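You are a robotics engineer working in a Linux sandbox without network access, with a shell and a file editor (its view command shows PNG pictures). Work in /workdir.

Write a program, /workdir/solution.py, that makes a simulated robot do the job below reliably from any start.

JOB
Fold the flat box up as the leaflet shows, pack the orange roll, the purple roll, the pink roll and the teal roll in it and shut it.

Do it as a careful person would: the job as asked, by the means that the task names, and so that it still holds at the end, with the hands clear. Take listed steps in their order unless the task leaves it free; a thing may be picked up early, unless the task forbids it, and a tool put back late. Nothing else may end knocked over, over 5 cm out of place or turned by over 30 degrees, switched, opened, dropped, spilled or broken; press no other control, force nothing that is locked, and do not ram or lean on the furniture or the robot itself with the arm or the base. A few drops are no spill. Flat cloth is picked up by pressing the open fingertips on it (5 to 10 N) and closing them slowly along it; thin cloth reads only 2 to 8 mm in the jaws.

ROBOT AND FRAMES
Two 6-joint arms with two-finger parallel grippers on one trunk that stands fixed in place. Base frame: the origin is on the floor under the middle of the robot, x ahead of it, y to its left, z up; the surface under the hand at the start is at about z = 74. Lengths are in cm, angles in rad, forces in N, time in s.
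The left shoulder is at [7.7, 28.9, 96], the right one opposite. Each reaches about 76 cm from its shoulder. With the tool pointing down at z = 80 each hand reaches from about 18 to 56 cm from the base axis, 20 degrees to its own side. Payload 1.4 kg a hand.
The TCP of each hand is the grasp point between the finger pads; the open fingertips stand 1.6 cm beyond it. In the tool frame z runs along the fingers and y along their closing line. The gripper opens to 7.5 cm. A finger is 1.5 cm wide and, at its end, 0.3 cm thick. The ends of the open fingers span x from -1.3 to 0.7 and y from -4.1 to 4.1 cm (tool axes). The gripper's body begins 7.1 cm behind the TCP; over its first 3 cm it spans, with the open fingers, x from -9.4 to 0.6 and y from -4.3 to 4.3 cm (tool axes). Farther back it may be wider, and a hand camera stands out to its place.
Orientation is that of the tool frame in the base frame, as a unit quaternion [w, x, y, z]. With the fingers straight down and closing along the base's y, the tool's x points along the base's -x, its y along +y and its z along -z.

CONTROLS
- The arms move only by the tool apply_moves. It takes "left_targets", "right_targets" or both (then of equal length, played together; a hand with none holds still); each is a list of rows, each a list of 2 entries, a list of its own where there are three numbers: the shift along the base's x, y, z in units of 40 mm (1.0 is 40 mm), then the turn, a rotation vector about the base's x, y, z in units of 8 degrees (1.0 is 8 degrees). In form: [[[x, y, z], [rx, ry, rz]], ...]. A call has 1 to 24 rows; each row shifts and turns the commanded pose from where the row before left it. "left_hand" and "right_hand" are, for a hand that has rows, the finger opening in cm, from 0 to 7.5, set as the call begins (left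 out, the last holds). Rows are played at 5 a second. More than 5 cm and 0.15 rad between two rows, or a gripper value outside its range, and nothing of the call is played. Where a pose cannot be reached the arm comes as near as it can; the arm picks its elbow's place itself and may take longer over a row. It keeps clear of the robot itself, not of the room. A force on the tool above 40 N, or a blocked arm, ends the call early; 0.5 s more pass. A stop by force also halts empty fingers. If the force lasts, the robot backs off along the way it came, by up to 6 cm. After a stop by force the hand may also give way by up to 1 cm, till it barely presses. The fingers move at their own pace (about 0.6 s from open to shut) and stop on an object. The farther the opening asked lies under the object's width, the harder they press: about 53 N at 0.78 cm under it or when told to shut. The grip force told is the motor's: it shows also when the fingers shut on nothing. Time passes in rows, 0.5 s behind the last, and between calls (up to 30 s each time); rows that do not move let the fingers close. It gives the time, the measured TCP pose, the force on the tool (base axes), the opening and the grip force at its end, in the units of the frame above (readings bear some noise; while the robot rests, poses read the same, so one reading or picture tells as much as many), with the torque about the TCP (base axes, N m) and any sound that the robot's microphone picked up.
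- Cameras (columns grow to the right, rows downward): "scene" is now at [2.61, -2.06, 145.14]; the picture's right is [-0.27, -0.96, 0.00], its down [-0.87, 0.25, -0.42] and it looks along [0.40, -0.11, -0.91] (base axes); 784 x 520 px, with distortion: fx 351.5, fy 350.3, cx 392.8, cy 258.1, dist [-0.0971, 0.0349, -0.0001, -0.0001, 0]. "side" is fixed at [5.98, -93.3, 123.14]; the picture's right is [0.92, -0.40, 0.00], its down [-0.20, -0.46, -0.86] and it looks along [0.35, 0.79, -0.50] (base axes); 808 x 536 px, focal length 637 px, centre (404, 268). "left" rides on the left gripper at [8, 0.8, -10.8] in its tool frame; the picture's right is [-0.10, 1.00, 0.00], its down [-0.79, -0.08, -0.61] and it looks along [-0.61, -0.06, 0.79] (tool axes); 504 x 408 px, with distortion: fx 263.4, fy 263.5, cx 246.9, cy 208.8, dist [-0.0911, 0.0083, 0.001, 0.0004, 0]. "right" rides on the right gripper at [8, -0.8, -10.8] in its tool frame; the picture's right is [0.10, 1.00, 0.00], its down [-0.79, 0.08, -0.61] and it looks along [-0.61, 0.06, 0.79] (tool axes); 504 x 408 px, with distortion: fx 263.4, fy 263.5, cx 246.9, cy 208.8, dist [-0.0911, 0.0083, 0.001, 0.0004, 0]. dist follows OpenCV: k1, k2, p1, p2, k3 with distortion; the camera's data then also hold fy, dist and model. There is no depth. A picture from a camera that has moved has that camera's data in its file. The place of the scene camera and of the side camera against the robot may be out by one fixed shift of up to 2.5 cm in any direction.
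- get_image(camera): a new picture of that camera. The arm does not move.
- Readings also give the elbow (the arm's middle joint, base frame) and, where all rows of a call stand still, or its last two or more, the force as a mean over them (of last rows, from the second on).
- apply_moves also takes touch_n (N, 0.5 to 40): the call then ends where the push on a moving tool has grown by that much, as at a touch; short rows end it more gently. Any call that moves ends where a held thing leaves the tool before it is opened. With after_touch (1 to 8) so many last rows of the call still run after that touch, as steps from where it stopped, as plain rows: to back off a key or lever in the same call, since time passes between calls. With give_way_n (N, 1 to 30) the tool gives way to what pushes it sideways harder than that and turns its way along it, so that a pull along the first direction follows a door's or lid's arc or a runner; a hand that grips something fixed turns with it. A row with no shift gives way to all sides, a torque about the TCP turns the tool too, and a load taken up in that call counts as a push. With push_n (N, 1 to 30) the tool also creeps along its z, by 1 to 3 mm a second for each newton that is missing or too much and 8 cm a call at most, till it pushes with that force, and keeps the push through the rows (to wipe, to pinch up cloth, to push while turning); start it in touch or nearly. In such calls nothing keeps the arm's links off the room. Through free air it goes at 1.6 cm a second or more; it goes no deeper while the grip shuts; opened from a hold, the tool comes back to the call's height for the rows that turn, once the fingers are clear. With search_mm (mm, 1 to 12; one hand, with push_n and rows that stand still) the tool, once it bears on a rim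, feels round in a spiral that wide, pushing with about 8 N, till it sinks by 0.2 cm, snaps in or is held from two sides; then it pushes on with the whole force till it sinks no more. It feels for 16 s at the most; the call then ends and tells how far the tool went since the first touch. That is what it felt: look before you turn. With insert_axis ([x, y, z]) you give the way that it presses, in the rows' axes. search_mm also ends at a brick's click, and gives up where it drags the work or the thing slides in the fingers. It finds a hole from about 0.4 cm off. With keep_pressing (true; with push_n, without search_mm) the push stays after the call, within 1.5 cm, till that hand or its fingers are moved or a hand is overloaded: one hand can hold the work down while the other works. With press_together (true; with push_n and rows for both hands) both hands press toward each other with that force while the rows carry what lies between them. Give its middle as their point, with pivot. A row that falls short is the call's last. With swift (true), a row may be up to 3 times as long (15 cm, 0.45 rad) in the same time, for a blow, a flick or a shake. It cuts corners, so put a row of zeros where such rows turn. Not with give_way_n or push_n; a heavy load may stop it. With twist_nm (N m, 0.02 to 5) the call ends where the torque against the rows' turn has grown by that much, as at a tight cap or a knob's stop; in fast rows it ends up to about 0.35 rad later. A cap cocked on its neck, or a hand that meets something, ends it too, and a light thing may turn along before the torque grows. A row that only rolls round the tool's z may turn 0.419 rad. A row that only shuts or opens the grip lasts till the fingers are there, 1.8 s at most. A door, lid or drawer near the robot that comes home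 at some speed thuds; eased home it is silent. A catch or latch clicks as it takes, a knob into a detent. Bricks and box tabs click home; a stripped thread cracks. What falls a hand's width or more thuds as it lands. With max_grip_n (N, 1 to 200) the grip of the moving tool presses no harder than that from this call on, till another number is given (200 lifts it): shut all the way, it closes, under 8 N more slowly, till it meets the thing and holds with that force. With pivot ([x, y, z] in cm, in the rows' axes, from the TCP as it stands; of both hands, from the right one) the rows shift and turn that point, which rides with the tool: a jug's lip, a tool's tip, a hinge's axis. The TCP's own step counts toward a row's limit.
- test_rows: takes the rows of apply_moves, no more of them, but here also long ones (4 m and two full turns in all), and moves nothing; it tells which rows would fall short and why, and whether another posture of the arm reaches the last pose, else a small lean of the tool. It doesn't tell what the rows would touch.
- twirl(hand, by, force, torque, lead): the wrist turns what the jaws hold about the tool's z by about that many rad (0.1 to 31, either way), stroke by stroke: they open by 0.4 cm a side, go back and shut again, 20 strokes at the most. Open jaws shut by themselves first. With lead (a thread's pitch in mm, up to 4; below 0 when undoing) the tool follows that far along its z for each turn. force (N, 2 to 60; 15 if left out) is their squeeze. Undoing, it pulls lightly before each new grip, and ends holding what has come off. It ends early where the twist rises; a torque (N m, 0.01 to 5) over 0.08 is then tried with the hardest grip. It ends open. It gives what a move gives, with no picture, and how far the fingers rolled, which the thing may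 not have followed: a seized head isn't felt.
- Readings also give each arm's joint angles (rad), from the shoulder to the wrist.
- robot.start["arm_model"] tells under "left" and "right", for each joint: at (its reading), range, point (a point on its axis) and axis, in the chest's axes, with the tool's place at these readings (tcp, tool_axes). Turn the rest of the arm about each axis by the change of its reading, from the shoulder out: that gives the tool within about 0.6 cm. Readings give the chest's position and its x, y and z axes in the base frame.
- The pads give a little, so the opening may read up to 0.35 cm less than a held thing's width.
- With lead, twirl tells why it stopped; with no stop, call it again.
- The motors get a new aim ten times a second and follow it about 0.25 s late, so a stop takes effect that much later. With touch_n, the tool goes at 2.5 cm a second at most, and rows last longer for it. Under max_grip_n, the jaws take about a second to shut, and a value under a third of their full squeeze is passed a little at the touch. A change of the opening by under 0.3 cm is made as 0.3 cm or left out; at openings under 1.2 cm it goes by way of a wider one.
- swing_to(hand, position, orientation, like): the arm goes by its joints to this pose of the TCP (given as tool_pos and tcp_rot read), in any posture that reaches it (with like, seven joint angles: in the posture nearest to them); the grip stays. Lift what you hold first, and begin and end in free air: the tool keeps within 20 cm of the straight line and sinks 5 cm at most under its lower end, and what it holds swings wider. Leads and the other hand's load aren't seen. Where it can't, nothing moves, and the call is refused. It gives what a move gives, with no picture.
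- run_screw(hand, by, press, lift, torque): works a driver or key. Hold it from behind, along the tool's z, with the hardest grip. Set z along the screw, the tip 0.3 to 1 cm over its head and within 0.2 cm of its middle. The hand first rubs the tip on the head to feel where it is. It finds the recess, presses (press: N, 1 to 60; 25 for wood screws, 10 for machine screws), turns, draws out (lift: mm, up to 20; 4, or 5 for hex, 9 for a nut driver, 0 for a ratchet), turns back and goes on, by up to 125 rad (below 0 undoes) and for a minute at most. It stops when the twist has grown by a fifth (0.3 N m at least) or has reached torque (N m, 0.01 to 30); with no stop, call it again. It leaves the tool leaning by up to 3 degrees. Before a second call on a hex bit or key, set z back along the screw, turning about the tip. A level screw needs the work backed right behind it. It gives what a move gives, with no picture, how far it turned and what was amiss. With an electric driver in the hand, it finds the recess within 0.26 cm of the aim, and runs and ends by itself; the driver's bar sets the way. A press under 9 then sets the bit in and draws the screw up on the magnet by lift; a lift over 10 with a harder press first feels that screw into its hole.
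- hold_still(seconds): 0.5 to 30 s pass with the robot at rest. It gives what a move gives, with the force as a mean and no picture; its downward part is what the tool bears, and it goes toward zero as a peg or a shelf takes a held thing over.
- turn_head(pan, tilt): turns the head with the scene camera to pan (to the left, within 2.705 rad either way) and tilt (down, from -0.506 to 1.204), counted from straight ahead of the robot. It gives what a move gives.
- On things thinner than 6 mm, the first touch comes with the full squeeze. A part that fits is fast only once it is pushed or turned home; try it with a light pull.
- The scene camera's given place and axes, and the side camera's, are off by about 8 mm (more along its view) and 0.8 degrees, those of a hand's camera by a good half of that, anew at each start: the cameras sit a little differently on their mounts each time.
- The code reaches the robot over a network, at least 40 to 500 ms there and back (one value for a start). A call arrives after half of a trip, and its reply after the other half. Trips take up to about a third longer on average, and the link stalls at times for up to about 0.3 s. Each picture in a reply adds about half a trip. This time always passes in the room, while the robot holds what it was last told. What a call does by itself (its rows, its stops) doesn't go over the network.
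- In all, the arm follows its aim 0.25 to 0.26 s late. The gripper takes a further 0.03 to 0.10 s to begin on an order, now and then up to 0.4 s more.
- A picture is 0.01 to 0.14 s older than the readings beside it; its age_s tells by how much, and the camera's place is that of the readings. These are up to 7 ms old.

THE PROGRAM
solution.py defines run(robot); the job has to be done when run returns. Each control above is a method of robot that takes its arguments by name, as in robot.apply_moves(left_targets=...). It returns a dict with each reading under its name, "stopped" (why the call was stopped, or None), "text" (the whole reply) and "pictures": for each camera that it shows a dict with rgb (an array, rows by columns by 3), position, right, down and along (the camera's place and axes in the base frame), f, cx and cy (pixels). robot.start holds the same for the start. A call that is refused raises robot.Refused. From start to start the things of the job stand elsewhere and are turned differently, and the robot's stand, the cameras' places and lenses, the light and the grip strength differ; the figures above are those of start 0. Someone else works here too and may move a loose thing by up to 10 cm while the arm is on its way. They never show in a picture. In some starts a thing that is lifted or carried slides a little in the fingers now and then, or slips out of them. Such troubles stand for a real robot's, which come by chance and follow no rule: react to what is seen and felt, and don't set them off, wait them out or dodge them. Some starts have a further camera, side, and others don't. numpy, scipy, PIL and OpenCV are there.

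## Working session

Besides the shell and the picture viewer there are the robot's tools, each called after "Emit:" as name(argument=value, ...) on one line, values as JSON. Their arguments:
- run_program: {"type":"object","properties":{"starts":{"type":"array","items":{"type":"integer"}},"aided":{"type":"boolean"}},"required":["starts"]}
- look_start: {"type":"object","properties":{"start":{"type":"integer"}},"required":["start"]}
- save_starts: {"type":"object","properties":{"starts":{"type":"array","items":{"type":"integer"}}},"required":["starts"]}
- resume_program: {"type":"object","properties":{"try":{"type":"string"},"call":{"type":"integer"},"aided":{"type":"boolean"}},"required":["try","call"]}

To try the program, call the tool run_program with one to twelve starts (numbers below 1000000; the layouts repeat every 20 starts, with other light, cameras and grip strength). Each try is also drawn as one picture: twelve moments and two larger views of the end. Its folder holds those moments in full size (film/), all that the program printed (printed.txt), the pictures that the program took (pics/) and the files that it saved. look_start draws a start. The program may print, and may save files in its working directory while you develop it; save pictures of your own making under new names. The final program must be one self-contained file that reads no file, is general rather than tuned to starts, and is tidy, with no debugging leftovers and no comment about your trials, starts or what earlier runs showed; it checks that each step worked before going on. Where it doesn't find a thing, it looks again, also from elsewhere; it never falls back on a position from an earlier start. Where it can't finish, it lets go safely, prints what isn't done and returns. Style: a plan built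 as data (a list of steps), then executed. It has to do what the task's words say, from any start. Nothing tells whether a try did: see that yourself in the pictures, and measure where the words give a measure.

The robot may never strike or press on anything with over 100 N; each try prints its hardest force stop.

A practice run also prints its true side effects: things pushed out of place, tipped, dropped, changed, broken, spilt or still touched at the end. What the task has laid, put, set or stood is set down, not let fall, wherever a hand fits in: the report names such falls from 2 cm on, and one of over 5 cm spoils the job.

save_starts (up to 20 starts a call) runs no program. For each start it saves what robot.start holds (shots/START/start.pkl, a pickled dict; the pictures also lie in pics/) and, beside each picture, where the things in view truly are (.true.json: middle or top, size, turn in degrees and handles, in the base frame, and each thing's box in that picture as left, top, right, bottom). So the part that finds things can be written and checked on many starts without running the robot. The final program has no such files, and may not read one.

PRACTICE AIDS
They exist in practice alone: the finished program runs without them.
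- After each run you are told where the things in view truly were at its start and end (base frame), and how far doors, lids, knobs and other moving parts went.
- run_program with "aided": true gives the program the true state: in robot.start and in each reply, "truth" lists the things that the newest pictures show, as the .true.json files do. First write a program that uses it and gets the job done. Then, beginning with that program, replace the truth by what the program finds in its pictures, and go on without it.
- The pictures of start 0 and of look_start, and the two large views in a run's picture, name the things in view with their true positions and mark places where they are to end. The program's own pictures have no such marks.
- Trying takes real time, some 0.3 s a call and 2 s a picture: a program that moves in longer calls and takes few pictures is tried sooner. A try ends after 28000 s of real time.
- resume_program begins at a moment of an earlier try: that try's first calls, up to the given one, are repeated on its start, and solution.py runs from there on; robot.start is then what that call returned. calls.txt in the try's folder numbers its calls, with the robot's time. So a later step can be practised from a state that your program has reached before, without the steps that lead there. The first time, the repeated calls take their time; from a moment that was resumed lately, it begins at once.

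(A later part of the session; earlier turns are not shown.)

Emit:
run_program(starts=[18,0,4,9], aided=true)

```text
start 18: the program ran to its end; ended at 1873 s after 1007 calls; force stops 0; side effects: none; picture: runs/099_start18/film.png
truly, at the start (base frame, cm): flat box middle [39.5, -10.4, 74.1], turned 173.0 degrees; orange roll middle [35.6, 22.7, 75.5], turned -141.0 degrees; flat box inside top [39.4, -10.5, 74.3], turned 173.0 degrees; purple roll middle [35.4, 14.1, 75.5], turned -106.0 degrees; pink roll middle [44.2, 22.6, 75.5], turned -71.0 degrees; teal roll middle [44.0, 14.0, 75.5], turned -36.0 degrees; flat box right side middle [29.4, -9.2, 74.1], turned to 0.0 degrees (shut 90.0, open 0.0); flat box right front ear middle [30.7, 1.5, 74.1], turned to 0.0 degrees (shut 90.0, open 0.0); label roll tray middle [39.8, 18.4, 74.6], turned -91.0 degrees; flat box right back ear middle [28.2, -19.7, 74.1], turned to 0.0 degrees (shut 90.0, open 0.0); flat box front wall middle [40.7, 0.2, 74.1], turned to -0.0 degrees (shut 90.0, open 0.0); flat box wall top middle [40.9, 2.5, 74.1], turned to 0.0 degrees (shut 90.0, open 0.0); flat box back wall middle [38.2, -20.9, 74.1], turned to -0.0 degrees (shut 90.0, open 0.0); flat box inner wall middle [41.2, 4.7, 74.1], turned to 0.0 degrees (shut 90.0, open 0.0); flat box right lid wing middle [27.9, -30.2, 74.1], turned to 0.0 degrees (shut 90.0, open 0.0); flat box left side middle [49.5, -11.5, 74.1], turned to 0.0 degrees (shut 90.0, open 0.0)
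truly, at the end (base frame, cm): flat box middle [37.0, -10.5, 74.1], turned 179.0 degrees; orange roll middle [33.7, -13.7, 75.4], turned -82.0 degrees; flat box inside top [37.0, -10.7, 74.3], turned 179.0 degrees; purple roll middle [40.3, -14.3, 75.4], turned -47.0 degrees; pink roll middle [33.7, -7.1, 75.4], turned -89.0 degrees; teal roll middle [40.6, -8.0, 75.4], turned 97.0 degrees; label roll tray middle [39.8, 18.3, 74.6], turned -91.0 degrees; door lever middle [8.9, 67.2, 102.1], turned to -0.0 degrees (shut 0.0, open 40.0); flat box wall top middle [37.1, -2.2, 78.1], turned to 89.6 degrees (shut 90.0, open 0.0); flat box front wall middle [37.2, -1.9, 76.1], turned to 89.2 degrees (shut 90.0, open 0.0); flat box right front ear middle [31.4, -2.1, 76.1], turned to 89.5 degrees (shut 90.0, open 0.0); flat box inner wall middle [37.1, -2.6, 76.1], turned to 89.4 degrees (shut 90.0, open 0.0)
truly, parts that move: flat box right side turns from 90 (shut) to 0 (open) degrees: 0 at the start, 0 to 143.2 on the way, 89.5 at the end; flat box right front ear turns from 90 (shut) to 0 (open) degrees: 0 at the start, -20.2 to 163.8 on the way, 89.5 at the end; flat box right back ear turns from 90 (shut) to 0 (open) degrees: 0 at the start, -20.2 to 165.1 on the way, 89.4 at the end; flat box front wall turns from 90 (shut) to 0 (open) degrees: -0 at the start, -3.1 to 91.8 on the way, 89.2 at the end; flat box wall top turns from 90 (shut) to 0 (open) degrees: 0 at the start, -0.1 to 89.7 on the way, 89.6 at the end; flat box back wall turns from 90 (shut) to 0 (open) degrees: -0 at the start, -4.4 to 90.7 on the way, 87 at the end; flat box inner wall turns from 90 (shut) to 0 (open) degrees: 0 at the start, -0.6 to 111.3 on the way, 89.4 at the end; flat box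 right lid wing turns from 90 (shut) to 0 (open) degrees: 0 at the start, 0 to 171.2 on the way, 92.2 at the end
Trying to pack the purple roll: the box is not seen where it should be
Trying to pack the purple roll: the box is not seen where it should be
all done

start 0: the program ran to its end; ended at 2279 s after 1006 calls; force stops 0; side effects: none; picture: runs/099_start0/film.png
truly, at the start (base frame, cm): flat box middle [30.7, -24.7, 74.1], turned -175.0 degrees; orange roll middle [35.7, 11.8, 75.5], turned -140.0 degrees; flat box inside top [30.7, -24.9, 74.3], turned -175.0 degrees; purple roll middle [35.7, 3.2, 75.5], turned -105.0 degrees; pink roll middle [44.3, 11.8, 75.5], turned -70.0 degrees; teal roll middle [44.3, 3.2, 75.5], turned -35.0 degrees; label roll tray middle [40.0, 7.5, 74.6], turned -90.0 degrees; flat box front wall middle [29.7, -14.1, 74.1], turned to -0.0 degrees (shut 90.0, open 0.0); flat box wall top middle [29.5, -11.9, 74.1], turned to 0.0 degrees (shut 90.0, open 0.0); flat box inner wall middle [29.3, -9.6, 74.1], turned to 0.0 degrees (shut 90.0, open 0.0); flat box right front ear middle [19.7, -14.9, 74.1], turned to 0.0 degrees (shut 90.0, open 0.0); flat box right side middle [20.6, -25.6, 74.1], turned to 0.0 degrees (shut 90.0, open 0.0); flat box left front ear middle [39.8, -13.1, 74.1], turned to 0.0 degrees (shut 90.0, open 0.0); flat box left side middle [40.8, -23.8, 74.1], turned to 0.0 degrees (shut 90.0, open 0.0); flat box back wall middle [31.7, -35.3, 74.1], turned to -0.0 degrees (shut 90.0, open 0.0); flat box right back ear middle [21.6, -36.1, 74.1], turned to 0.0 degrees (shut 90.0, open 0.0)
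truly, at the end (base frame, cm): flat box middle [37.9, -13.5, 74.1], turned 172.0 degrees; orange roll middle [34.0, -16.3, 75.4], turned 43.0 degrees; flat box inside top [37.9, -13.7, 74.3], turned 172.0 degrees; purple roll middle [40.2, -17.3, 75.4], turned -43.0 degrees; pink roll middle [35.2, -9.4, 75.4], turned -100.0 degrees; teal roll middle [41.2, -10.3, 75.4], turned -46.0 degrees; door lever middle [8.9, 57.2, 102.1], turned to -0.0 degrees (shut 0.0, open 40.0); label roll tray middle [40.1, 7.0, 74.6], turned -89.0 degrees; flat box right back ear middle [30.9, -21.0, 76.1], turned to 89.2 degrees (shut 90.0, open 0.0); flat box back wall middle [36.7, -22.2, 76.1], turned to 86.8 degrees (shut 90.0, open 0.0)
truly, parts that move: flat box front wall turns from 90 (shut) to 0 (open) degrees: -0 at the start, -2.2 to 91.9 on the way, 89.2 at the end; flat box wall top turns from 90 (shut) to 0 (open) degrees: 0 at the start, 0 to 96.8 on the way, 90.1 at the end; flat box inner wall turns from 90 (shut) to 0 (open) degrees: 0 at the start, -0.6 to 110.7 on the way, 89 at the end; flat box right front ear turns from 90 (shut) to 0 (open) degrees: 0 at the start, -18.4 to 162.8 on the way, 89.5 at the end; flat box right side turns from 90 (shut) to 0 (open) degrees: 0 at the start, 0 to 142.6 on the way, 89.2 at the end; flat box left front ear turns from 90 (shut) to 0 (open) degrees: 0 at the start, -14.6 to 148.5 on the way, 89.5 at the end; flat box left side turns from 90 (shut) to 0 (open) degrees: 0 at the start, 0 to 141.2 on the way, 88.9 at the end; flat box back wall turns from 90 (shut) to 0 (open) degrees: -0 at the start, -1.5 to 90.7 on the way, 86.8 at the end
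all done

start 4: the program ran to its end; ended at 3361 s after 1820 calls; force stops 0; side effects: none; picture: runs/099_start4/film.png
truly, at the start (base frame, cm): flat box middle [32.6, -15.0, 74.1], turned -157.0 degrees; orange roll middle [31.0, 20.2, 75.5], turned -141.0 degrees; flat box inside top [32.6, -15.2, 74.3], turned -157.0 degrees; purple roll middle [30.8, 11.6, 75.5], turned -106.0 degrees; pink roll middle [39.6, 20.1, 75.5], turned -71.0 degrees; teal roll middle [39.4, 11.5, 75.5], turned -36.0 degrees; label roll tray middle [35.2, 15.8, 74.6], turned -91.0 degrees; flat box inner wall middle [26.6, -1.1, 74.1], turned to 0.0 degrees (shut 90.0, open 0.0); flat box front wall middle [28.4, -5.3, 74.1], turned to -0.0 degrees (shut 90.0, open 0.0); flat box wall top middle [27.5, -3.1, 74.1], turned to 0.0 degrees (shut 90.0, open 0.0); flat box right front ear middle [19.1, -9.1, 74.1], turned to 0.0 degrees (shut 90.0, open 0.0); flat box left front ear middle [37.7, -1.2, 74.1], turned to 0.0 degrees (shut 90.0, open 0.0); flat box right side middle [23.3, -19.0, 74.1], turned to 0.0 degrees (shut 90.0, open 0.0); flat box left side middle [41.9, -11.1, 74.1], turned to 0.0 degrees (shut 90.0, open 0.0); flat box back wall middle [36.7, -24.8, 74.1], turned to -0.0 degrees (shut 90.0, open 0.0); flat box right back ear middle [27.4, -28.7, 74.1], turned to 0.0 degrees (shut 90.0, open 0.0)
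truly, at the end (base frame, cm): flat box middle [38.6, -14.9, 74.2], turned 172.0 degrees; orange roll middle [31.0, 20.2, 75.5], turned -141.0 degrees; flat box inside top [38.6, -15.1, 74.3], turned 172.0 degrees; purple roll middle [30.8, 11.6, 75.5], turned -106.0 degrees; pink roll middle [39.6, 20.1, 75.5], turned -71.0 degrees; teal roll middle [39.4, 11.5, 75.5], turned -36.0 degrees; flat box lid flap middle [34.2, -45.0, 74.2], turned to 0.0 degrees (shut 90.0, open 0.0); label roll tray middle [35.2, 15.8, 74.6], turned -91.0 degrees; flat box right lid wing middle [26.5, -34.3, 74.2], turned to 0.0 degrees (shut 90.0, open 0.0); flat box lid middle [35.6, -35.4, 74.2], turned to -0.0 degrees (shut 90.0, open 0.0); flat box left lid wing middle [44.6, -37.0, 74.2], turned to 0.0 degrees (shut 90.0, open 0.0); flat box right back ear middle [31.0, -22.3, 76.6], turned to 88.4 degrees (shut 90.0, open 0.0); flat box back wall middle [37.1, -25.4, 74.2], turned to 0.0 degrees (shut 90.0, open 0.0); door lever middle [3.9, 67.2, 102.1], turned to -0.0 degrees (shut 0.0, open 40.0)
truly, parts that move: flat box inner wall turns from 90 (shut) to 0 (open) degrees: 0 at the start, -5 to 14.1 on the way, -0.1 at the end; flat box front wall turns from 90 (shut) to 0 (open) degrees: -0 at the start, -2.2 to 99.6 on the way, 52.8 at the end; flat box wall top turns from 90 (shut) to 0 (open) degrees: 0 at the start, -0.1 to 97.2 on the way, 34.4 at the end; flat box right front ear turns from 90 (shut) to 0 (open) degrees: 0 at the start, -16.2 to 161.9 on the way, 89.1 at the end; flat box left front ear turns from 90 (shut) to 0 (open) degrees: 0 at the start, -15 to 138.5 on the way, 73.9 at the end; flat box right side turns from 90 (shut) to 0 (open) degrees: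 0 at the start, 0 to 141.7 on the way, 75.4 at the end; flat box left side turns from 90 (shut) to 0 (open) degrees: 0 at the start, 0 to 141.4 on the way, 70.6 at the end; flat box back wall turns from 90 (shut) to 0 (open) degrees: -0 at the start, -1.2 to 9.8 on the way, 0 at the end
Trying to fold the front wall up: the inner wall does not come off the table
Trying to fold the front wall up: the fingers missed the inner wall
Trying to fold the front wall up: the inner wall does not come off the table
Trying to fold the front wall up: the inner wall does not come off the table
Trying to roll the inner wall in and lock its tabs: the box is not seen where it should be
Trying to roll the inner wall in and lock its tabs: the box is not seen where it should be
Trying to roll the inner wall in and lock its tabs: the box is not seen where it should be
Trying to roll the inner wall in and lock its tabs: the box is not seen where it should be
Trying to roll the inner wall in and lock its tabs: the box is not seen where it should be
Not done from step 11 roll the inner wall in and lock its tabs

start 9: the program ran to its end; ended at 752 s after 357 calls; force stops 1, the hardest at 40 N; side effects: roll box on the floor; roll box left back ear is still touched; picture: runs/099_start9/film.png
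truly, at the start (base frame, cm): flat box middle [43.9, -13.4, 74.1], turned -170.0 degrees; orange roll middle [41.6, 24.7, 75.5], turned -147.0 degrees; flat box inside top [43.9, -13.5, 74.3], turned -170.0 degrees; purple roll middle [40.5, 16.2, 75.5], turned -112.0 degrees; pink roll middle [50.1, 23.7, 75.5], turned -77.0 degrees; teal roll middle [49.1, 15.1, 75.5], turned -42.0 degrees; flat box right front ear middle [32.1, -4.5, 74.1], turned to 0.0 degrees (shut 90.0, open 0.0); flat box right side middle [33.9, -15.1, 74.1], turned to 0.0 degrees (shut 90.0, open 0.0); flat box front wall middle [42.1, -2.9, 74.1], turned to -0.0 degrees (shut 90.0, open 0.0); flat box wall top middle [41.7, -0.6, 74.1], turned to 0.0 degrees (shut 90.0, open 0.0); flat box inner wall middle [41.3, 1.6, 74.1], turned to 0.0 degrees (shut 90.0, open 0.0); label roll tray middle [45.3, 19.9, 74.6], turned -97.0 degrees; flat box right back ear middle [35.7, -25.5, 74.1], turned to 0.0 degrees (shut 90.0, open 0.0); flat box left front ear middle [52.0, -1.1, 74.1], turned to 0.0 degrees (shut 90.0, open 0.0); flat box back wall middle [45.7, -23.8, 74.1], turned to -0.0 degrees (shut 90.0, open 0.0); flat box left side middle [53.9, -11.7, 74.1], turned to 0.0 degrees (shut 90.0, open 0.0)
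truly, at the end (base frame, cm): flat box middle [23.7, -8.1, 7.5], turned -41.0 degrees; orange roll middle [41.6, 24.7, 75.5], turned -147.0 degrees; purple roll middle [40.5, 16.2, 75.5], turned -112.0 degrees; pink roll middle [50.1, 23.7, 75.5], turned -77.0 degrees; teal roll middle [49.1, 15.1, 75.5], turned -42.0 degrees; label roll tray middle [45.3, 19.9, 74.6], turned -97.0 degrees; door lever middle [13.9, 67.2, 102.1], turned to -0.0 degrees (shut 0.0, open 40.0)
truly, parts that move: flat box right front ear turns from 90 (shut) to 0 (open) degrees: 0 at the start, 0 to 0.1 on the way, 0 at the end; flat box right side turns from 90 (shut) to 0 (open) degrees: 0 at the start, 0 to 0 on the way, 0 at the end; flat box front wall turns from 90 (shut) to 0 (open) degrees: -0 at the start, -0 to 0.5 on the way, 0.1 at the end; flat box wall top turns from 90 (shut) to 0 (open) degrees: 0 at the start, 0 to 0 on the way, -0 at the end; flat box inner wall turns from 90 (shut) to 0 (open) degrees: 0 at the start, 0 to 0 on the way, -0 at the end; flat box right back ear turns from 90 (shut) to 0 (open) degrees: 0 at the start, 0 to 0.1 on the way, 0 at the end; flat box left front ear turns from 90 (shut) to 0 (open) degrees: 0 at the start, 0 to 0.2 on the way, 0.1 at the end; flat box back wall turns from 90 (shut) to 0 (open) degrees: -0 at the start, -0.1 to 1.3 on the way, 0 at the end
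Trying to fold the far side up: the box is not seen where it should be
Trying to fold the far side up: the box is not seen where it should be
Trying to fold the far side up: the box is not seen where it should be
Trying to fold the far side up: the box is not seen where it should be
Trying to fold the far side up: the box is not seen where it should be
Not done from step 4 fold the far side up
```

```bash
cd /workdir; ls runs | tail -8; wc -l src/*.py; cat runs/099_start9/notes.txt | cut -c1-200 | head -80
```

```text
098_start6
098_start7
098_start8
098_start9
099_start0
099_start18
099_start4
099_start9
   280 src/a_geom.py
   196 src/b_vision.py
    93 src/b_where.py
   373 src/c_robot.py
    43 src/d_fold.py
   291 src/e_roll.py
   129 src/f_twist.py
   189 src/g_front.py
   104 src/g_pack.py
   221 src/h_lid.py
   134 src/i_slide.py
   244 src/j_plan.py
  2297 total
== 0 find the blank, the rolls and the leaflet call 0
5 done 22s B44,-13,10 d0.2,1.7,0.2
== 1 measure the right arm call 5
cal right [-0.4 -1.1  1.6 -1.7 -1.5 -2.2]
16 done 22s B44,-13,10 d-0.1,1.1,-0.1
== 2 measure the left arm call 16
cal left [-1.3 -0.8  1.2 -4.8 -0.6 -2.5]
23 done 15s B44,-13,10 d-0.5,1.3,0.7
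== 3 measure again where the things are call 23
27 done 20s B44,-13,10 d-0.6,1.2,0.6
== 4 fold the far side up call 27
thumb ['far side'] right 1.5 0 1 38.0 rest 0 inset 2.7 depth 0.0
47 fold B41,-14,9 d-2.8,0.7,-0.3
48 stuck fs0/8 B41,-14,9 d-0.7,1.0,0.5
thumb ['far side'] right 0 0 1 38.0 rest 0 inset 2.7 depth 0.0
66 fold fs4/0 B41,-14,9 d-0.7,1.0,0.4
67 stuck fs4/15 B41,-14,9 d-0.7,1.1,0.2
thumb ['far side'] right 0 0 1 38.0 rest 0 inset 2.7 depth 0.0
86 fold fs3/0 B40,-15,9 d-1.6,1.1,0.5
87 stuck fs3/13 B40,-15,9 d-0.8,1.1,-0.2
thumb ['far side'] right 0 0 1 38.0 rest 0 inset 2.7 depth 0.0
110 fold fs4/0 B39,-15,10 d-0.8,1.2,1.0
111 stuck fs4/15 B39,-15,10 d-0.7,1.2,0.6
thumb ['far side'] right 0 0 1 38.0 rest 0 inset 2.7 depth 0.0
130 fold fs5/0 B38,-15,10 d-1.0,1.2,0.9
131 stuck fs5/15 B38,-15,10 d-0.6,1.1,0.3
thumb ['far side'] right 0 0 1 38.0 rest 0 inset 2.7 depth 0.0
149 fold fs3/0 B35,-16,9 d-3.6,0.4,-0.6
150 stuck fs3/5 B35,-16,9 d-0.7,1.1,-0.2
thumb ['far side'] right 0 0 1 38.0 rest 0 inset 2.7 depth 0.0
168 fold fs5/0 B34,-17,10 d-1.0,1.0,1.0
169 stuck fs5/15 B34,-17,10 d-0.6,1.1,0.4
thumb ['far side'] right 0 0 1 38.0 rest 0 inset 2.7 depth 0.0
187 fold fs6/0 B34,-17,10 d-0.9,1.0,0.6
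188 stuck fs6/14 B34,-17,10 d-0.7,1.2,0.1
thumb ['far side'] right 0 0 1 38.0 rest 0 inset 2.7 depth 0.0
204 fold fs5/0 B34,-17,10 d-0.5,1.2,0.1
205 stuck fs5/16 B34,-17,10 d-0.6,1.1,-0.1
thumb ['far side'] right 0 0 1 38.0 rest 0 inset 2.7 depth 0.0
224 fold fs6/0 B33,-17,11 d-1.0,1.0,1.0
225 stuck fs6/14 B33,-17,11 d-0.7,1.1,0.2
thumb ['far side'] right 0 0 1 38.0 rest 0 inset 2.7 depth 0.0
STOP 239 stopped in row 1 (right hand): the force on the tool passed its limit at 40 N (the readings are from after the
242 fold fs9/0 B30,-18,13 d-2.9,0.3,2.2
243 stuck fs9/13 B30,-18,13 d-0.7,0.8,0.1
thumb ['far side'] right 0 0 1 33.0 rest 0 inset 2.7 depth 0.0
262 fold fs6/0 B27,-19,12 d-3.3,0.4,-1.2
263 stuck fs6/9 B27,-19,12 d-0.7,0.9,-0.1
thumb ['far side'] right 3 0 1 23.0 rest 0 inset 2.7 depth 0.0
281 fold fs6/0 B26,-20,11 d-1.9,0.7,-0.9
282 stuck fs6/11 B26,-20,11 d-0.7,0.9,-0.1
room ['plan_thumb'] -0.0 0.98 [ 30. -20.  10.]
slide [ 26.3 -20.6  11.1] [ 30.   -20.    11.13] {'right': array([0., 0., 0.])}
slide [ 26.1 -20.8   8.5] [ 30.   -20.     8.53] {'right': array([0., 0., 0.])}
FAILED the box is not seen where it should be
314 failed fs6/0 B18,-17,-108 d-12.4,2.9,-116.5
HEARD 315 thud, thud
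FAILED the box is not seen where it should be
325 failed B24,-8,139 d-6.3,11.9,130.5
FAILED the box is not seen where it should be
335 failed B24,-8,139 d-6.3,11.9,130.5
FAILED the box is not seen where it should be
345 failed B24,-8,139 d-6.3,11.9,130.5
FAILED the box is not seen where it should be
355 failed B24,-8,139 d-6.3,11.9,130.5
355 done 752s B24,-8,139 d-6.3,11.9,130.5
```

```bash
cd /workdir; cat src/e_roll.py; ls -la --time-style=full-iso runs/099_start*/notes.txt runs/099_start*/fit_000*
```

```text
# ---------------------------------------------------------------- folding a panel off the table

STICKS, SLIDES = 36, 62  # slants between a panel and a pad: below one its edge sticks, above the other it slides
PRESS, INWARD = 22, 2    # how the thumb bears on the card, N
CREASE_YIELD = 1.25      # N cm for each cm of crease
CREASE_LENGTH = {name: 3.5 if "ear" in name else 15 if "wing" in name else 14.4 if name == "flap" else 16 for name in NAMES}
WIDTH = {"far side": 3.92, "near side": 3.92, "front wall": 3.89, "wall top": .68, "inner wall": 3.71,
         "back wall": 3.92, "lid": 16.27, "flap": 3.1, "far wing": 3.1, "near wing": 3.1}


def springs_back_to(angle):
    return np.maximum(.6 * (angle - 13), 0)


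def crease_torque(name, angle, rest):
    return CREASE_YIELD * CREASE_LENGTH[name] * np.clip((angle - rest) / (15 + rest / 1.5), -1, 1)


def heading(degrees):
    return vec(cos(degrees), sin(degrees))


def cross(a, b):
    return a[0] * b[1] - a[1] * b[0]


class Section:
    """A hand in a cut across a chain of panels. Points are (out, up) from the first crease, which lies on the table."""

    def __init__(self, robot, arm, chain, along, lean, flip):
        self.robot, self.arm, self.chain = robot, arm, chain
        self.along, self.lean, self.flip = along, lean, flip
        self.widths = np.array([WIDTH[name] for name in chain])
        self.aim()

    def aim(self):
        middle, self.axis = self.robot.box.crease(self.chain[0])
        self.axis = unit(self.axis * [1, 1, 0])
        self.middle, self.out = middle + self.axis * self.along, np.cross(UP, self.axis)
        self.rests = np.array([self.robot.box.angles[name] for name in self.chain])

    def point(self, out, up):
        return self.middle + self.out * out + UP * up

    def pose(self, point, roll, side=0, back=0):
        """The hand with its fingertips' line through point, which lies side cm outward of the jaws' middle."""
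        R = tool(self.out, roll, self.lean, self.flip)
        corner = .55 * np.sign(self.lean * self.flip)
        return placed(self.point(*(point + back * heading(roll + 90))), R, (corner, self.flip * side, TIP))

    def thumbed(self, roll, opening, thumb, back=0):
        return self.pose(thumb, roll, -opening / 2, back)

    def load(self, pose, point, force, twist=0):
        """A force (out, up) at a point, and a torque that folds."""
        return wrench(self.out * force[0] + UP * force[1], self.point(*point) - pose[0]) + np.r_[0, 0, 0, self.axis * twist]

    def bent(self, total):
        """The creases' angles where they share alike in raising the last panel to this angle."""
        return self.rests + (total - self.rests.sum()) / len(self.chain)

    def corners(self, angles):
        slopes = np.cumsum(angles)
        return np.cumsum(np.c_[np.r_[0, self.widths * cos(slopes)], np.r_[0, self.widths * sin(slopes)]], 0)

    def edge(self, angles):
        """The outer rim of the last panel's edge."""
        return self.corners(angles)[-1] + HALF * heading(sum(angles) - 90)

    def grip(self, total, inset, depth, steepest=90):
        """The roll, the opening and the thumb's place that hold the panel at an angle; None if there are none.

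        The thumb stands inset from the crease. The edge sticks depth up the other pad until the panel slants
        enough to let it slide.
        """
        roll, way, deep = 0, heading(total), .38 * self.widths.sum()

        def roll_for(depth):
            roll = np.degrees(np.arctan2(*edge[::-1]) - np.arcsin(min(1, depth / np.linalg.norm(edge))))
            return roll if total - roll < 90 else np.degrees(np.arctan2(*(edge - depth * way)[::-1]))

        for _ in range(2):
            thumb = vec(-inset, HALF + .28 * sin(np.clip(roll, 0, steepest)))
            edge = self.edge(self.bent(total)) - thumb
            roll = roll_for(np.interp(total - roll_for(depth), (SLIDES, SLIDES + 25), (depth, deep)))
        locked, roll = roll > steepest > total - SLIDES, min(roll, steepest)
        opening = edge @ heading(roll) if total - roll < 90 else cross(edge, way) / sin(total - roll)
        return None if locked or opening < 1.3 or edge @ heading(roll) < .45 else (roll, opening, thumb)

    def pinch(self, angles, roll, depth, back=0):
        """With the edge depth up the outer pad and the inner fingertip on the panel: the pose and the opening."""
        slant = min(sum(angles) - roll, 90)
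        opening = (depth * cos(slant) + 2 * HALF) / sin(slant)
        return self.pose(self.edge(angles), roll, opening / 2, back - depth), opening

    def bending(self, pose, angles, press):
        """The load that bends the creases while it keeps the first one on the table."""
        return self.load(pose, (0, 0), (0, -press), crease_torque(self.chain[0], angles[0], self.rests[0]))

    def room(self, poses, opening, press=5, also=()):
        """For each pose how well the arm takes it; negative if it does not."""
        q = joints_of(self.arm, poses)
        touching = [PANELS[self.chain[0]][0]] + family(self.chain[0]) + list(also)
        room = np.minimum(self.arm.margin(q) * 10 - .5, 3 * (self.middle[0] - SURE_TABLE))
        reached = room > 0
        if reached.any():
            room[reached] = np.minimum(room[reached], self.robot.clearance(self.arm, q[reached], opening, None, touching, False, press) - .3)
        return room


def sections(robot, chain, leans=range(-30, 31, 10)):
    return [Section(robot, arm, chain, along, lean, flip)
            for arm in robot.arms.values() for along in (0, -1.5, 1.5, -3, 3) for lean in leans for flip in (1, -1)]


def first_grip(cut):
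    """How far behind the crease the thumb can stand, and how far up the other pad the edge then lies."""
    width, rest = cut.widths.sum(), cut.rests.sum()
    depth = np.clip(cut.edge(cut.rests)[1], 0, (.38 if rest < 50 else .6) * width)
    return next(d for d in np.arange(width + 1.5 - .6 * (rest < 50), 0, -.05) if cut.grip(rest, d, depth)[1] < 6.6), depth


def plan_thumb(robot, chain):
    """The hand and its place that fold a chain best. A panel that lies nearly flat only rises with an upright hand."""
    flat = sum(robot.box.angles[name] for name in chain) < 9
    cuts = sections(robot, chain, (0,) if flat else (0, -10, 10, -20, 20))
    inset, depth = first_grip(cuts[0])
    first, opening, thumb = cuts[0].grip(cuts[0].rests.sum(), inset, depth)
    rolls = np.r_[first, np.arange(38, first, -5.)[::-1]]

    def rate(cut):
        poses = [cut.thumbed(first, opening, thumb, 7)] + [cut.thumbed(roll, opening, thumb) for roll in rolls]
        rooms = np.minimum.accumulate(cut.room(poses, WIDE, PRESS))[1:]
        cut.steepest, room = rolls[rooms > 0].max(initial=0), rooms[rolls >= 20][0]
        return (room > 0) * (min(room, 1.5) / 4 + cut.steepest / 45 - abs(cut.lean) / 150 - abs(cut.along) / 70)

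    return best_of(cuts, rate)


def plant_thumb(robot, chain):
    """Press one finger on the card behind a crease, with the other just outside the panel's edge."""
    cut = planned(robot, plan_thumb, chain)
    arm, (inset, depth) = cut.arm, first_grip(cut)
    roll, opening, thumb = cut.grip(cut.rests.sum(), inset, depth)
    roll -= 1.5
    note("thumb", chain, arm.name, cut.along, cut.lean, cut.flip, cut.steepest, f"rest {cut.rests.sum():.0f} inset {inset:.1f} depth {depth:.1f}")
    robot.make_way(arm, [cut.thumbed(roll, opening, thumb, 7), cut.thumbed(cut.steepest, opening, thumb)])
    robot.travel(arm, cut.thumbed(roll, opening, thumb, 7), WIDE)
    robot.look(arm.name)
    cut.aim()
    robot.move(arm, cut.thumbed(roll, opening + .2, thumb, 1.2), step=1, wait=1)
    robot.settle(arm, .25)
    cut.middle += UP * robot.land(arm, cut.thumbed(roll, opening + .2, thumb))
    down = cut.thumbed(roll, opening, thumb)
    robot.move(arm, down, load=cut.load(down, thumb, (0, -2)), grip=opening - .2, squeeze=20, wait=3)
    for share in (.5, 1):
        robot.move(arm, load=cut.load(down, thumb, (0, -PRESS * share)), wait=3)
    return cut, inset, depth


def lift_thumb(robot, cut, inset, roll, reached):
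    thumb = vec(-inset, 2 * HALF)
    back = cut.thumbed(np.clip(roll, 12, 25), WIDE, thumb)
    robot.move(cut.arm, back, swing=7, load=cut.load(back, thumb, (0, -.6 * PRESS)), grip=WIDE, wait=2)
    robot.move(cut.arm, load=cut.load(back, thumb, (0, -1)), wait=3)
    robot.rise(cut.arm)
    robot.box = robot.box.folded(dict(zip(cut.chain, np.maximum(cut.rests, springs_back_to(cut.bent(reached))))))


def fold(robot, chain):
    """Start a flat panel's fold: with the thumb planted, the other finger carries its edge up by friction."""
    cut, inset, depth = plant_thumb(robot, chain)
    arm, reached, waits = cut.arm, cut.rests.sum(), 0
    roll, opening, thumb = cut.grip(reached, inset, depth)
    robot.move(arm, load=cut.load(arm.pose(arm.goal), thumb, (-INWARD, -PRESS)), grip=0, squeeze=20 if reached < 3 else 11, wait=3)
    trace(f"total {reached:.0f} roll {roll:.0f} opening {opening:.2f} wider {arm.opening + .25 - opening:.2f} inset {inset:.2f}")
    inset += np.clip(arm.opening + .25 - opening, -.8, .3)
    while waits < 3 and inset > .2:
        total = next((t for t in reached + vec(10, 7, 4) if t < 70 and cut.grip(t, inset, depth, cut.steepest)), None)
        if total is None:
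            break
        roll, opening, thumb = cut.grip(total, inset, depth, cut.steepest)
        goal = cut.thumbed(roll, opening, thumb)
        try:
            robot.move(arm, goal, swing=4.5, load=cut.load(goal, thumb, (-INWARD, -PRESS), 25))
        except Stopped:
            break
        wider = arm.opening + .25 - opening
        trace(f"total {total:.0f} roll {roll:.0f} opening {opening:.2f} wider {wider:.2f} inset {inset:.2f}")
        if wider < -.7:
            break
        if wider < 0:
            inset += wider / cos(roll)
            cut.middle += cut.out * wider / cos(roll)
        reached, waits = (reached, waits + 1) if wider > .4 else (total, 0)
    lift_thumb(robot, cut, inset, roll, reached)
    return arm


def flatten(robot, chain, most):
    """Push a steep panel over to the angle most: with the thumb planted, the other fingertip pushes its face."""
    cut, inset, depth = plant_thumb(robot, chain)
    arm, reached, roll = cut.arm, cut.rests.sum(), 0
    for total in np.linspace(reached, most, 8)[1:]:
        grip = cut.grip(total, inset, depth, cut.steepest)
        if not grip:
            break
        roll, opening, thumb = grip
        goal = cut.thumbed(roll, opening, thumb)
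        try:
            robot.move(arm, goal, swing=4.5, grip=opening - .25, squeeze=20, load=cut.load(goal, thumb, (-INWARD, -PRESS), 10), wait=1)
        except Stopped:
            break
        trace(f"total {total:.0f} roll {roll:.0f} opening {opening:.2f} wider {arm.opening + .25 - opening:.2f} inset {inset:.2f}")
        reached = total
    lift_thumb(robot, cut, inset, roll, reached)
    return arm


def take_edge(robot, cut, roll, depth, closed, press):
    """Straddle a raised edge and shut the jaws on it, while the panel rises to the angles closed."""
    arm = cut.arm
    robot.travel(arm, cut.pinch(cut.rests, roll, depth, depth + 5)[0], 6)
    robot.look(arm.name)
    cut.aim()
    pose, opening = cut.pinch(cut.rests, roll, depth)
    robot.move(arm, cut.pinch(cut.rests, roll, depth, depth + 1)[0], step=1, grip=opening + 1.2, wait=1)
    robot.settle(arm, .25)
    if cut.edge(cut.rests)[1] - depth * cos(roll) < .4:
        cut.middle += UP * robot.land(arm, pose)
    else:
        robot.move(arm, pose, step=.4, wait=2)
    for share in (1 / 3, 2 / 3, 1):
        cut.middle += UP * .1
        angles = cut.rests + (closed - cut.rests) * share
        pose, opening = cut.pinch(angles, roll, depth)
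        robot.move(arm, pose, load=cut.bending(pose, angles, press), grip=opening * (opening > 1.2), squeeze=200, step=.6, wait=2)
    if not arm.pinches():
        robot.box = robot.box.folded(dict.fromkeys(cut.chain, 2 / len(cut.chain)))
        raise Failed(f"the fingers missed the {cut.chain[-1]}")


def steer(robot, cut, start, end, depth, press, wait=0):
    """Bend a pinched panel's chain from one set of angles to another."""
    count = max(1, int(np.ceil(max(np.abs(np.cumsum(end - start)).max() / 20, np.linalg.norm(cut.edge(end) - cut.edge(start)) / 5))))
    for i in range(count):
        stages = [start + (end - start) * (i + share) / count for share in (.25, .5, .75, 1)]
        poses = [cut.pinch(angles, sum(angles) - 90, depth)[0] for angles in stages]
        robot.move(cut.arm, *poses, swing=9, step=3, load=cut.bending(poses[-1], stages[-1], press), wait=wait * (i == count - 1))
        cut.rests = np.maximum(cut.rests, springs_back_to(stages[-1]))


def pinch_depth(cut, roll):
    """How far up the outer pad a raised edge can be taken."""
    return min(2.2, (cut.edge(cut.rests)[1] + HALF) / cos(roll), (cut.widths[-1] - .6) * sin(cut.rests.sum() - roll))


def plan_curl(robot, chain):
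    rolls = np.arange(-25, 76, 5.)

    def rate(cut):
        turning = cut.room([cut.pinch(cut.bent(90 + roll), roll, 2)[0] for roll in rolls], 1)
        entering = cut.room([cut.pinch(cut.rests, roll, pinch_depth(cut, roll), back)[0] for roll in rolls[:6] for back in (0, 6)], 6)
        starts = np.flatnonzero(np.minimum(turning[:6], entering.reshape(-1, 2).min(1)) > 0)
        if not len(starts):
            return 0
        first = starts[np.abs(rolls[starts] - np.clip(cut.rests.sum() - 40, -25, 0)).argmin()]
        cut.rolls = rolls[first], rolls[first + np.argmax(np.r_[turning[first:], -1] < 0) - 1]
        return (cut.rolls[1] - .4 * max(cut.rolls[0] - cut.rests.sum() + 40, 0) - abs(cut.lean) / 6 - abs(cut.along) / 3) / 35

    return best_of(sections(robot, chain), rate)


def curl(robot, chain):
    """Pinch a raised panel and turn it over, so that it springs back to a steep angle."""
    cut = planned(robot, plan_curl, chain)
    arm, (first, last), press = cut.arm, cut.rolls, 5
    depth = pinch_depth(cut, first)
    note("curl", chain, arm.name, cut.along, cut.lean, cut.flip, first, last, round(depth, 1))
    closed, over = cut.bent(90 + first), cut.bent(90 + last)
    robot.make_way(arm, [cut.pinch(cut.bent(90 + roll), roll, depth, back)[0] for roll in (first, last / 2, last) for back in (0, 7)])
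    take_edge(robot, cut, first, depth, closed, press)
    steer(robot, cut, closed, over, depth, press, wait=2)
    eased = cut.bent(max(cut.rests.sum(), 90 + first))
    steer(robot, cut, over, eased, depth, 1, wait=1)
    robot.move(arm, grip=3, wait=3)
    robot.move(arm, cut.pinch(eased, sum(eased) - 90, depth, depth + 4)[0], step=1.2, grip=4)
    robot.box = robot.box.folded(dict(zip(chain, cut.rests)))
    return arm
-rw-r--r-- 1 agent agent 156025 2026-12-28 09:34:24.290206784 +0000 runs/099_start0/fit_0005.jpg
-rw-r--r-- 1 agent agent  60766 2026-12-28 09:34:34.858987189 +0000 runs/099_start0/fit_0009.jpg
-rw-r--r-- 1 agent agent   6594 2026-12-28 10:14:16.238321134 +0000 runs/099_start0/notes.txt
-rw-r--r-- 1 agent agent 149111 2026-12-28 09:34:28.546206988 +0000 runs/099_start18/fit_0005.jpg
-rw-r--r-- 1 agent agent  85623 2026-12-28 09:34:39.298581814 +0000 runs/099_start18/fit_0009.jpg
-rw-r--r-- 1 agent agent   6887 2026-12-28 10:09:22.178307076 +0000 runs/099_start18/notes.txt
-rw-r--r-- 1 agent agent 162755 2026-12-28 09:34:30.098207062 +0000 runs/099_start4/fit_0005.jpg
-rw-r--r-- 1 agent agent  62872 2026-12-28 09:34:40.931627908 +0000 runs/099_start4/fit_0009.jpg
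-rw-r--r-- 1 agent agent  13696 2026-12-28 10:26:30.175360605 +0000 runs/099_start4/notes.txt
-rw-r--r-- 1 agent agent 137689 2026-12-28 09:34:29.754207045 +0000 runs/099_start9/fit_0005.jpg
-rw-r--r-- 1 agent agent  68736 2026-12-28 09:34:40.486821205 +0000 runs/099_start9/fit_0009.jpg
-rw-r--r-- 1 agent agent   3131 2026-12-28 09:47:58.548065367 +0000 runs/099_start9/notes.txt
```

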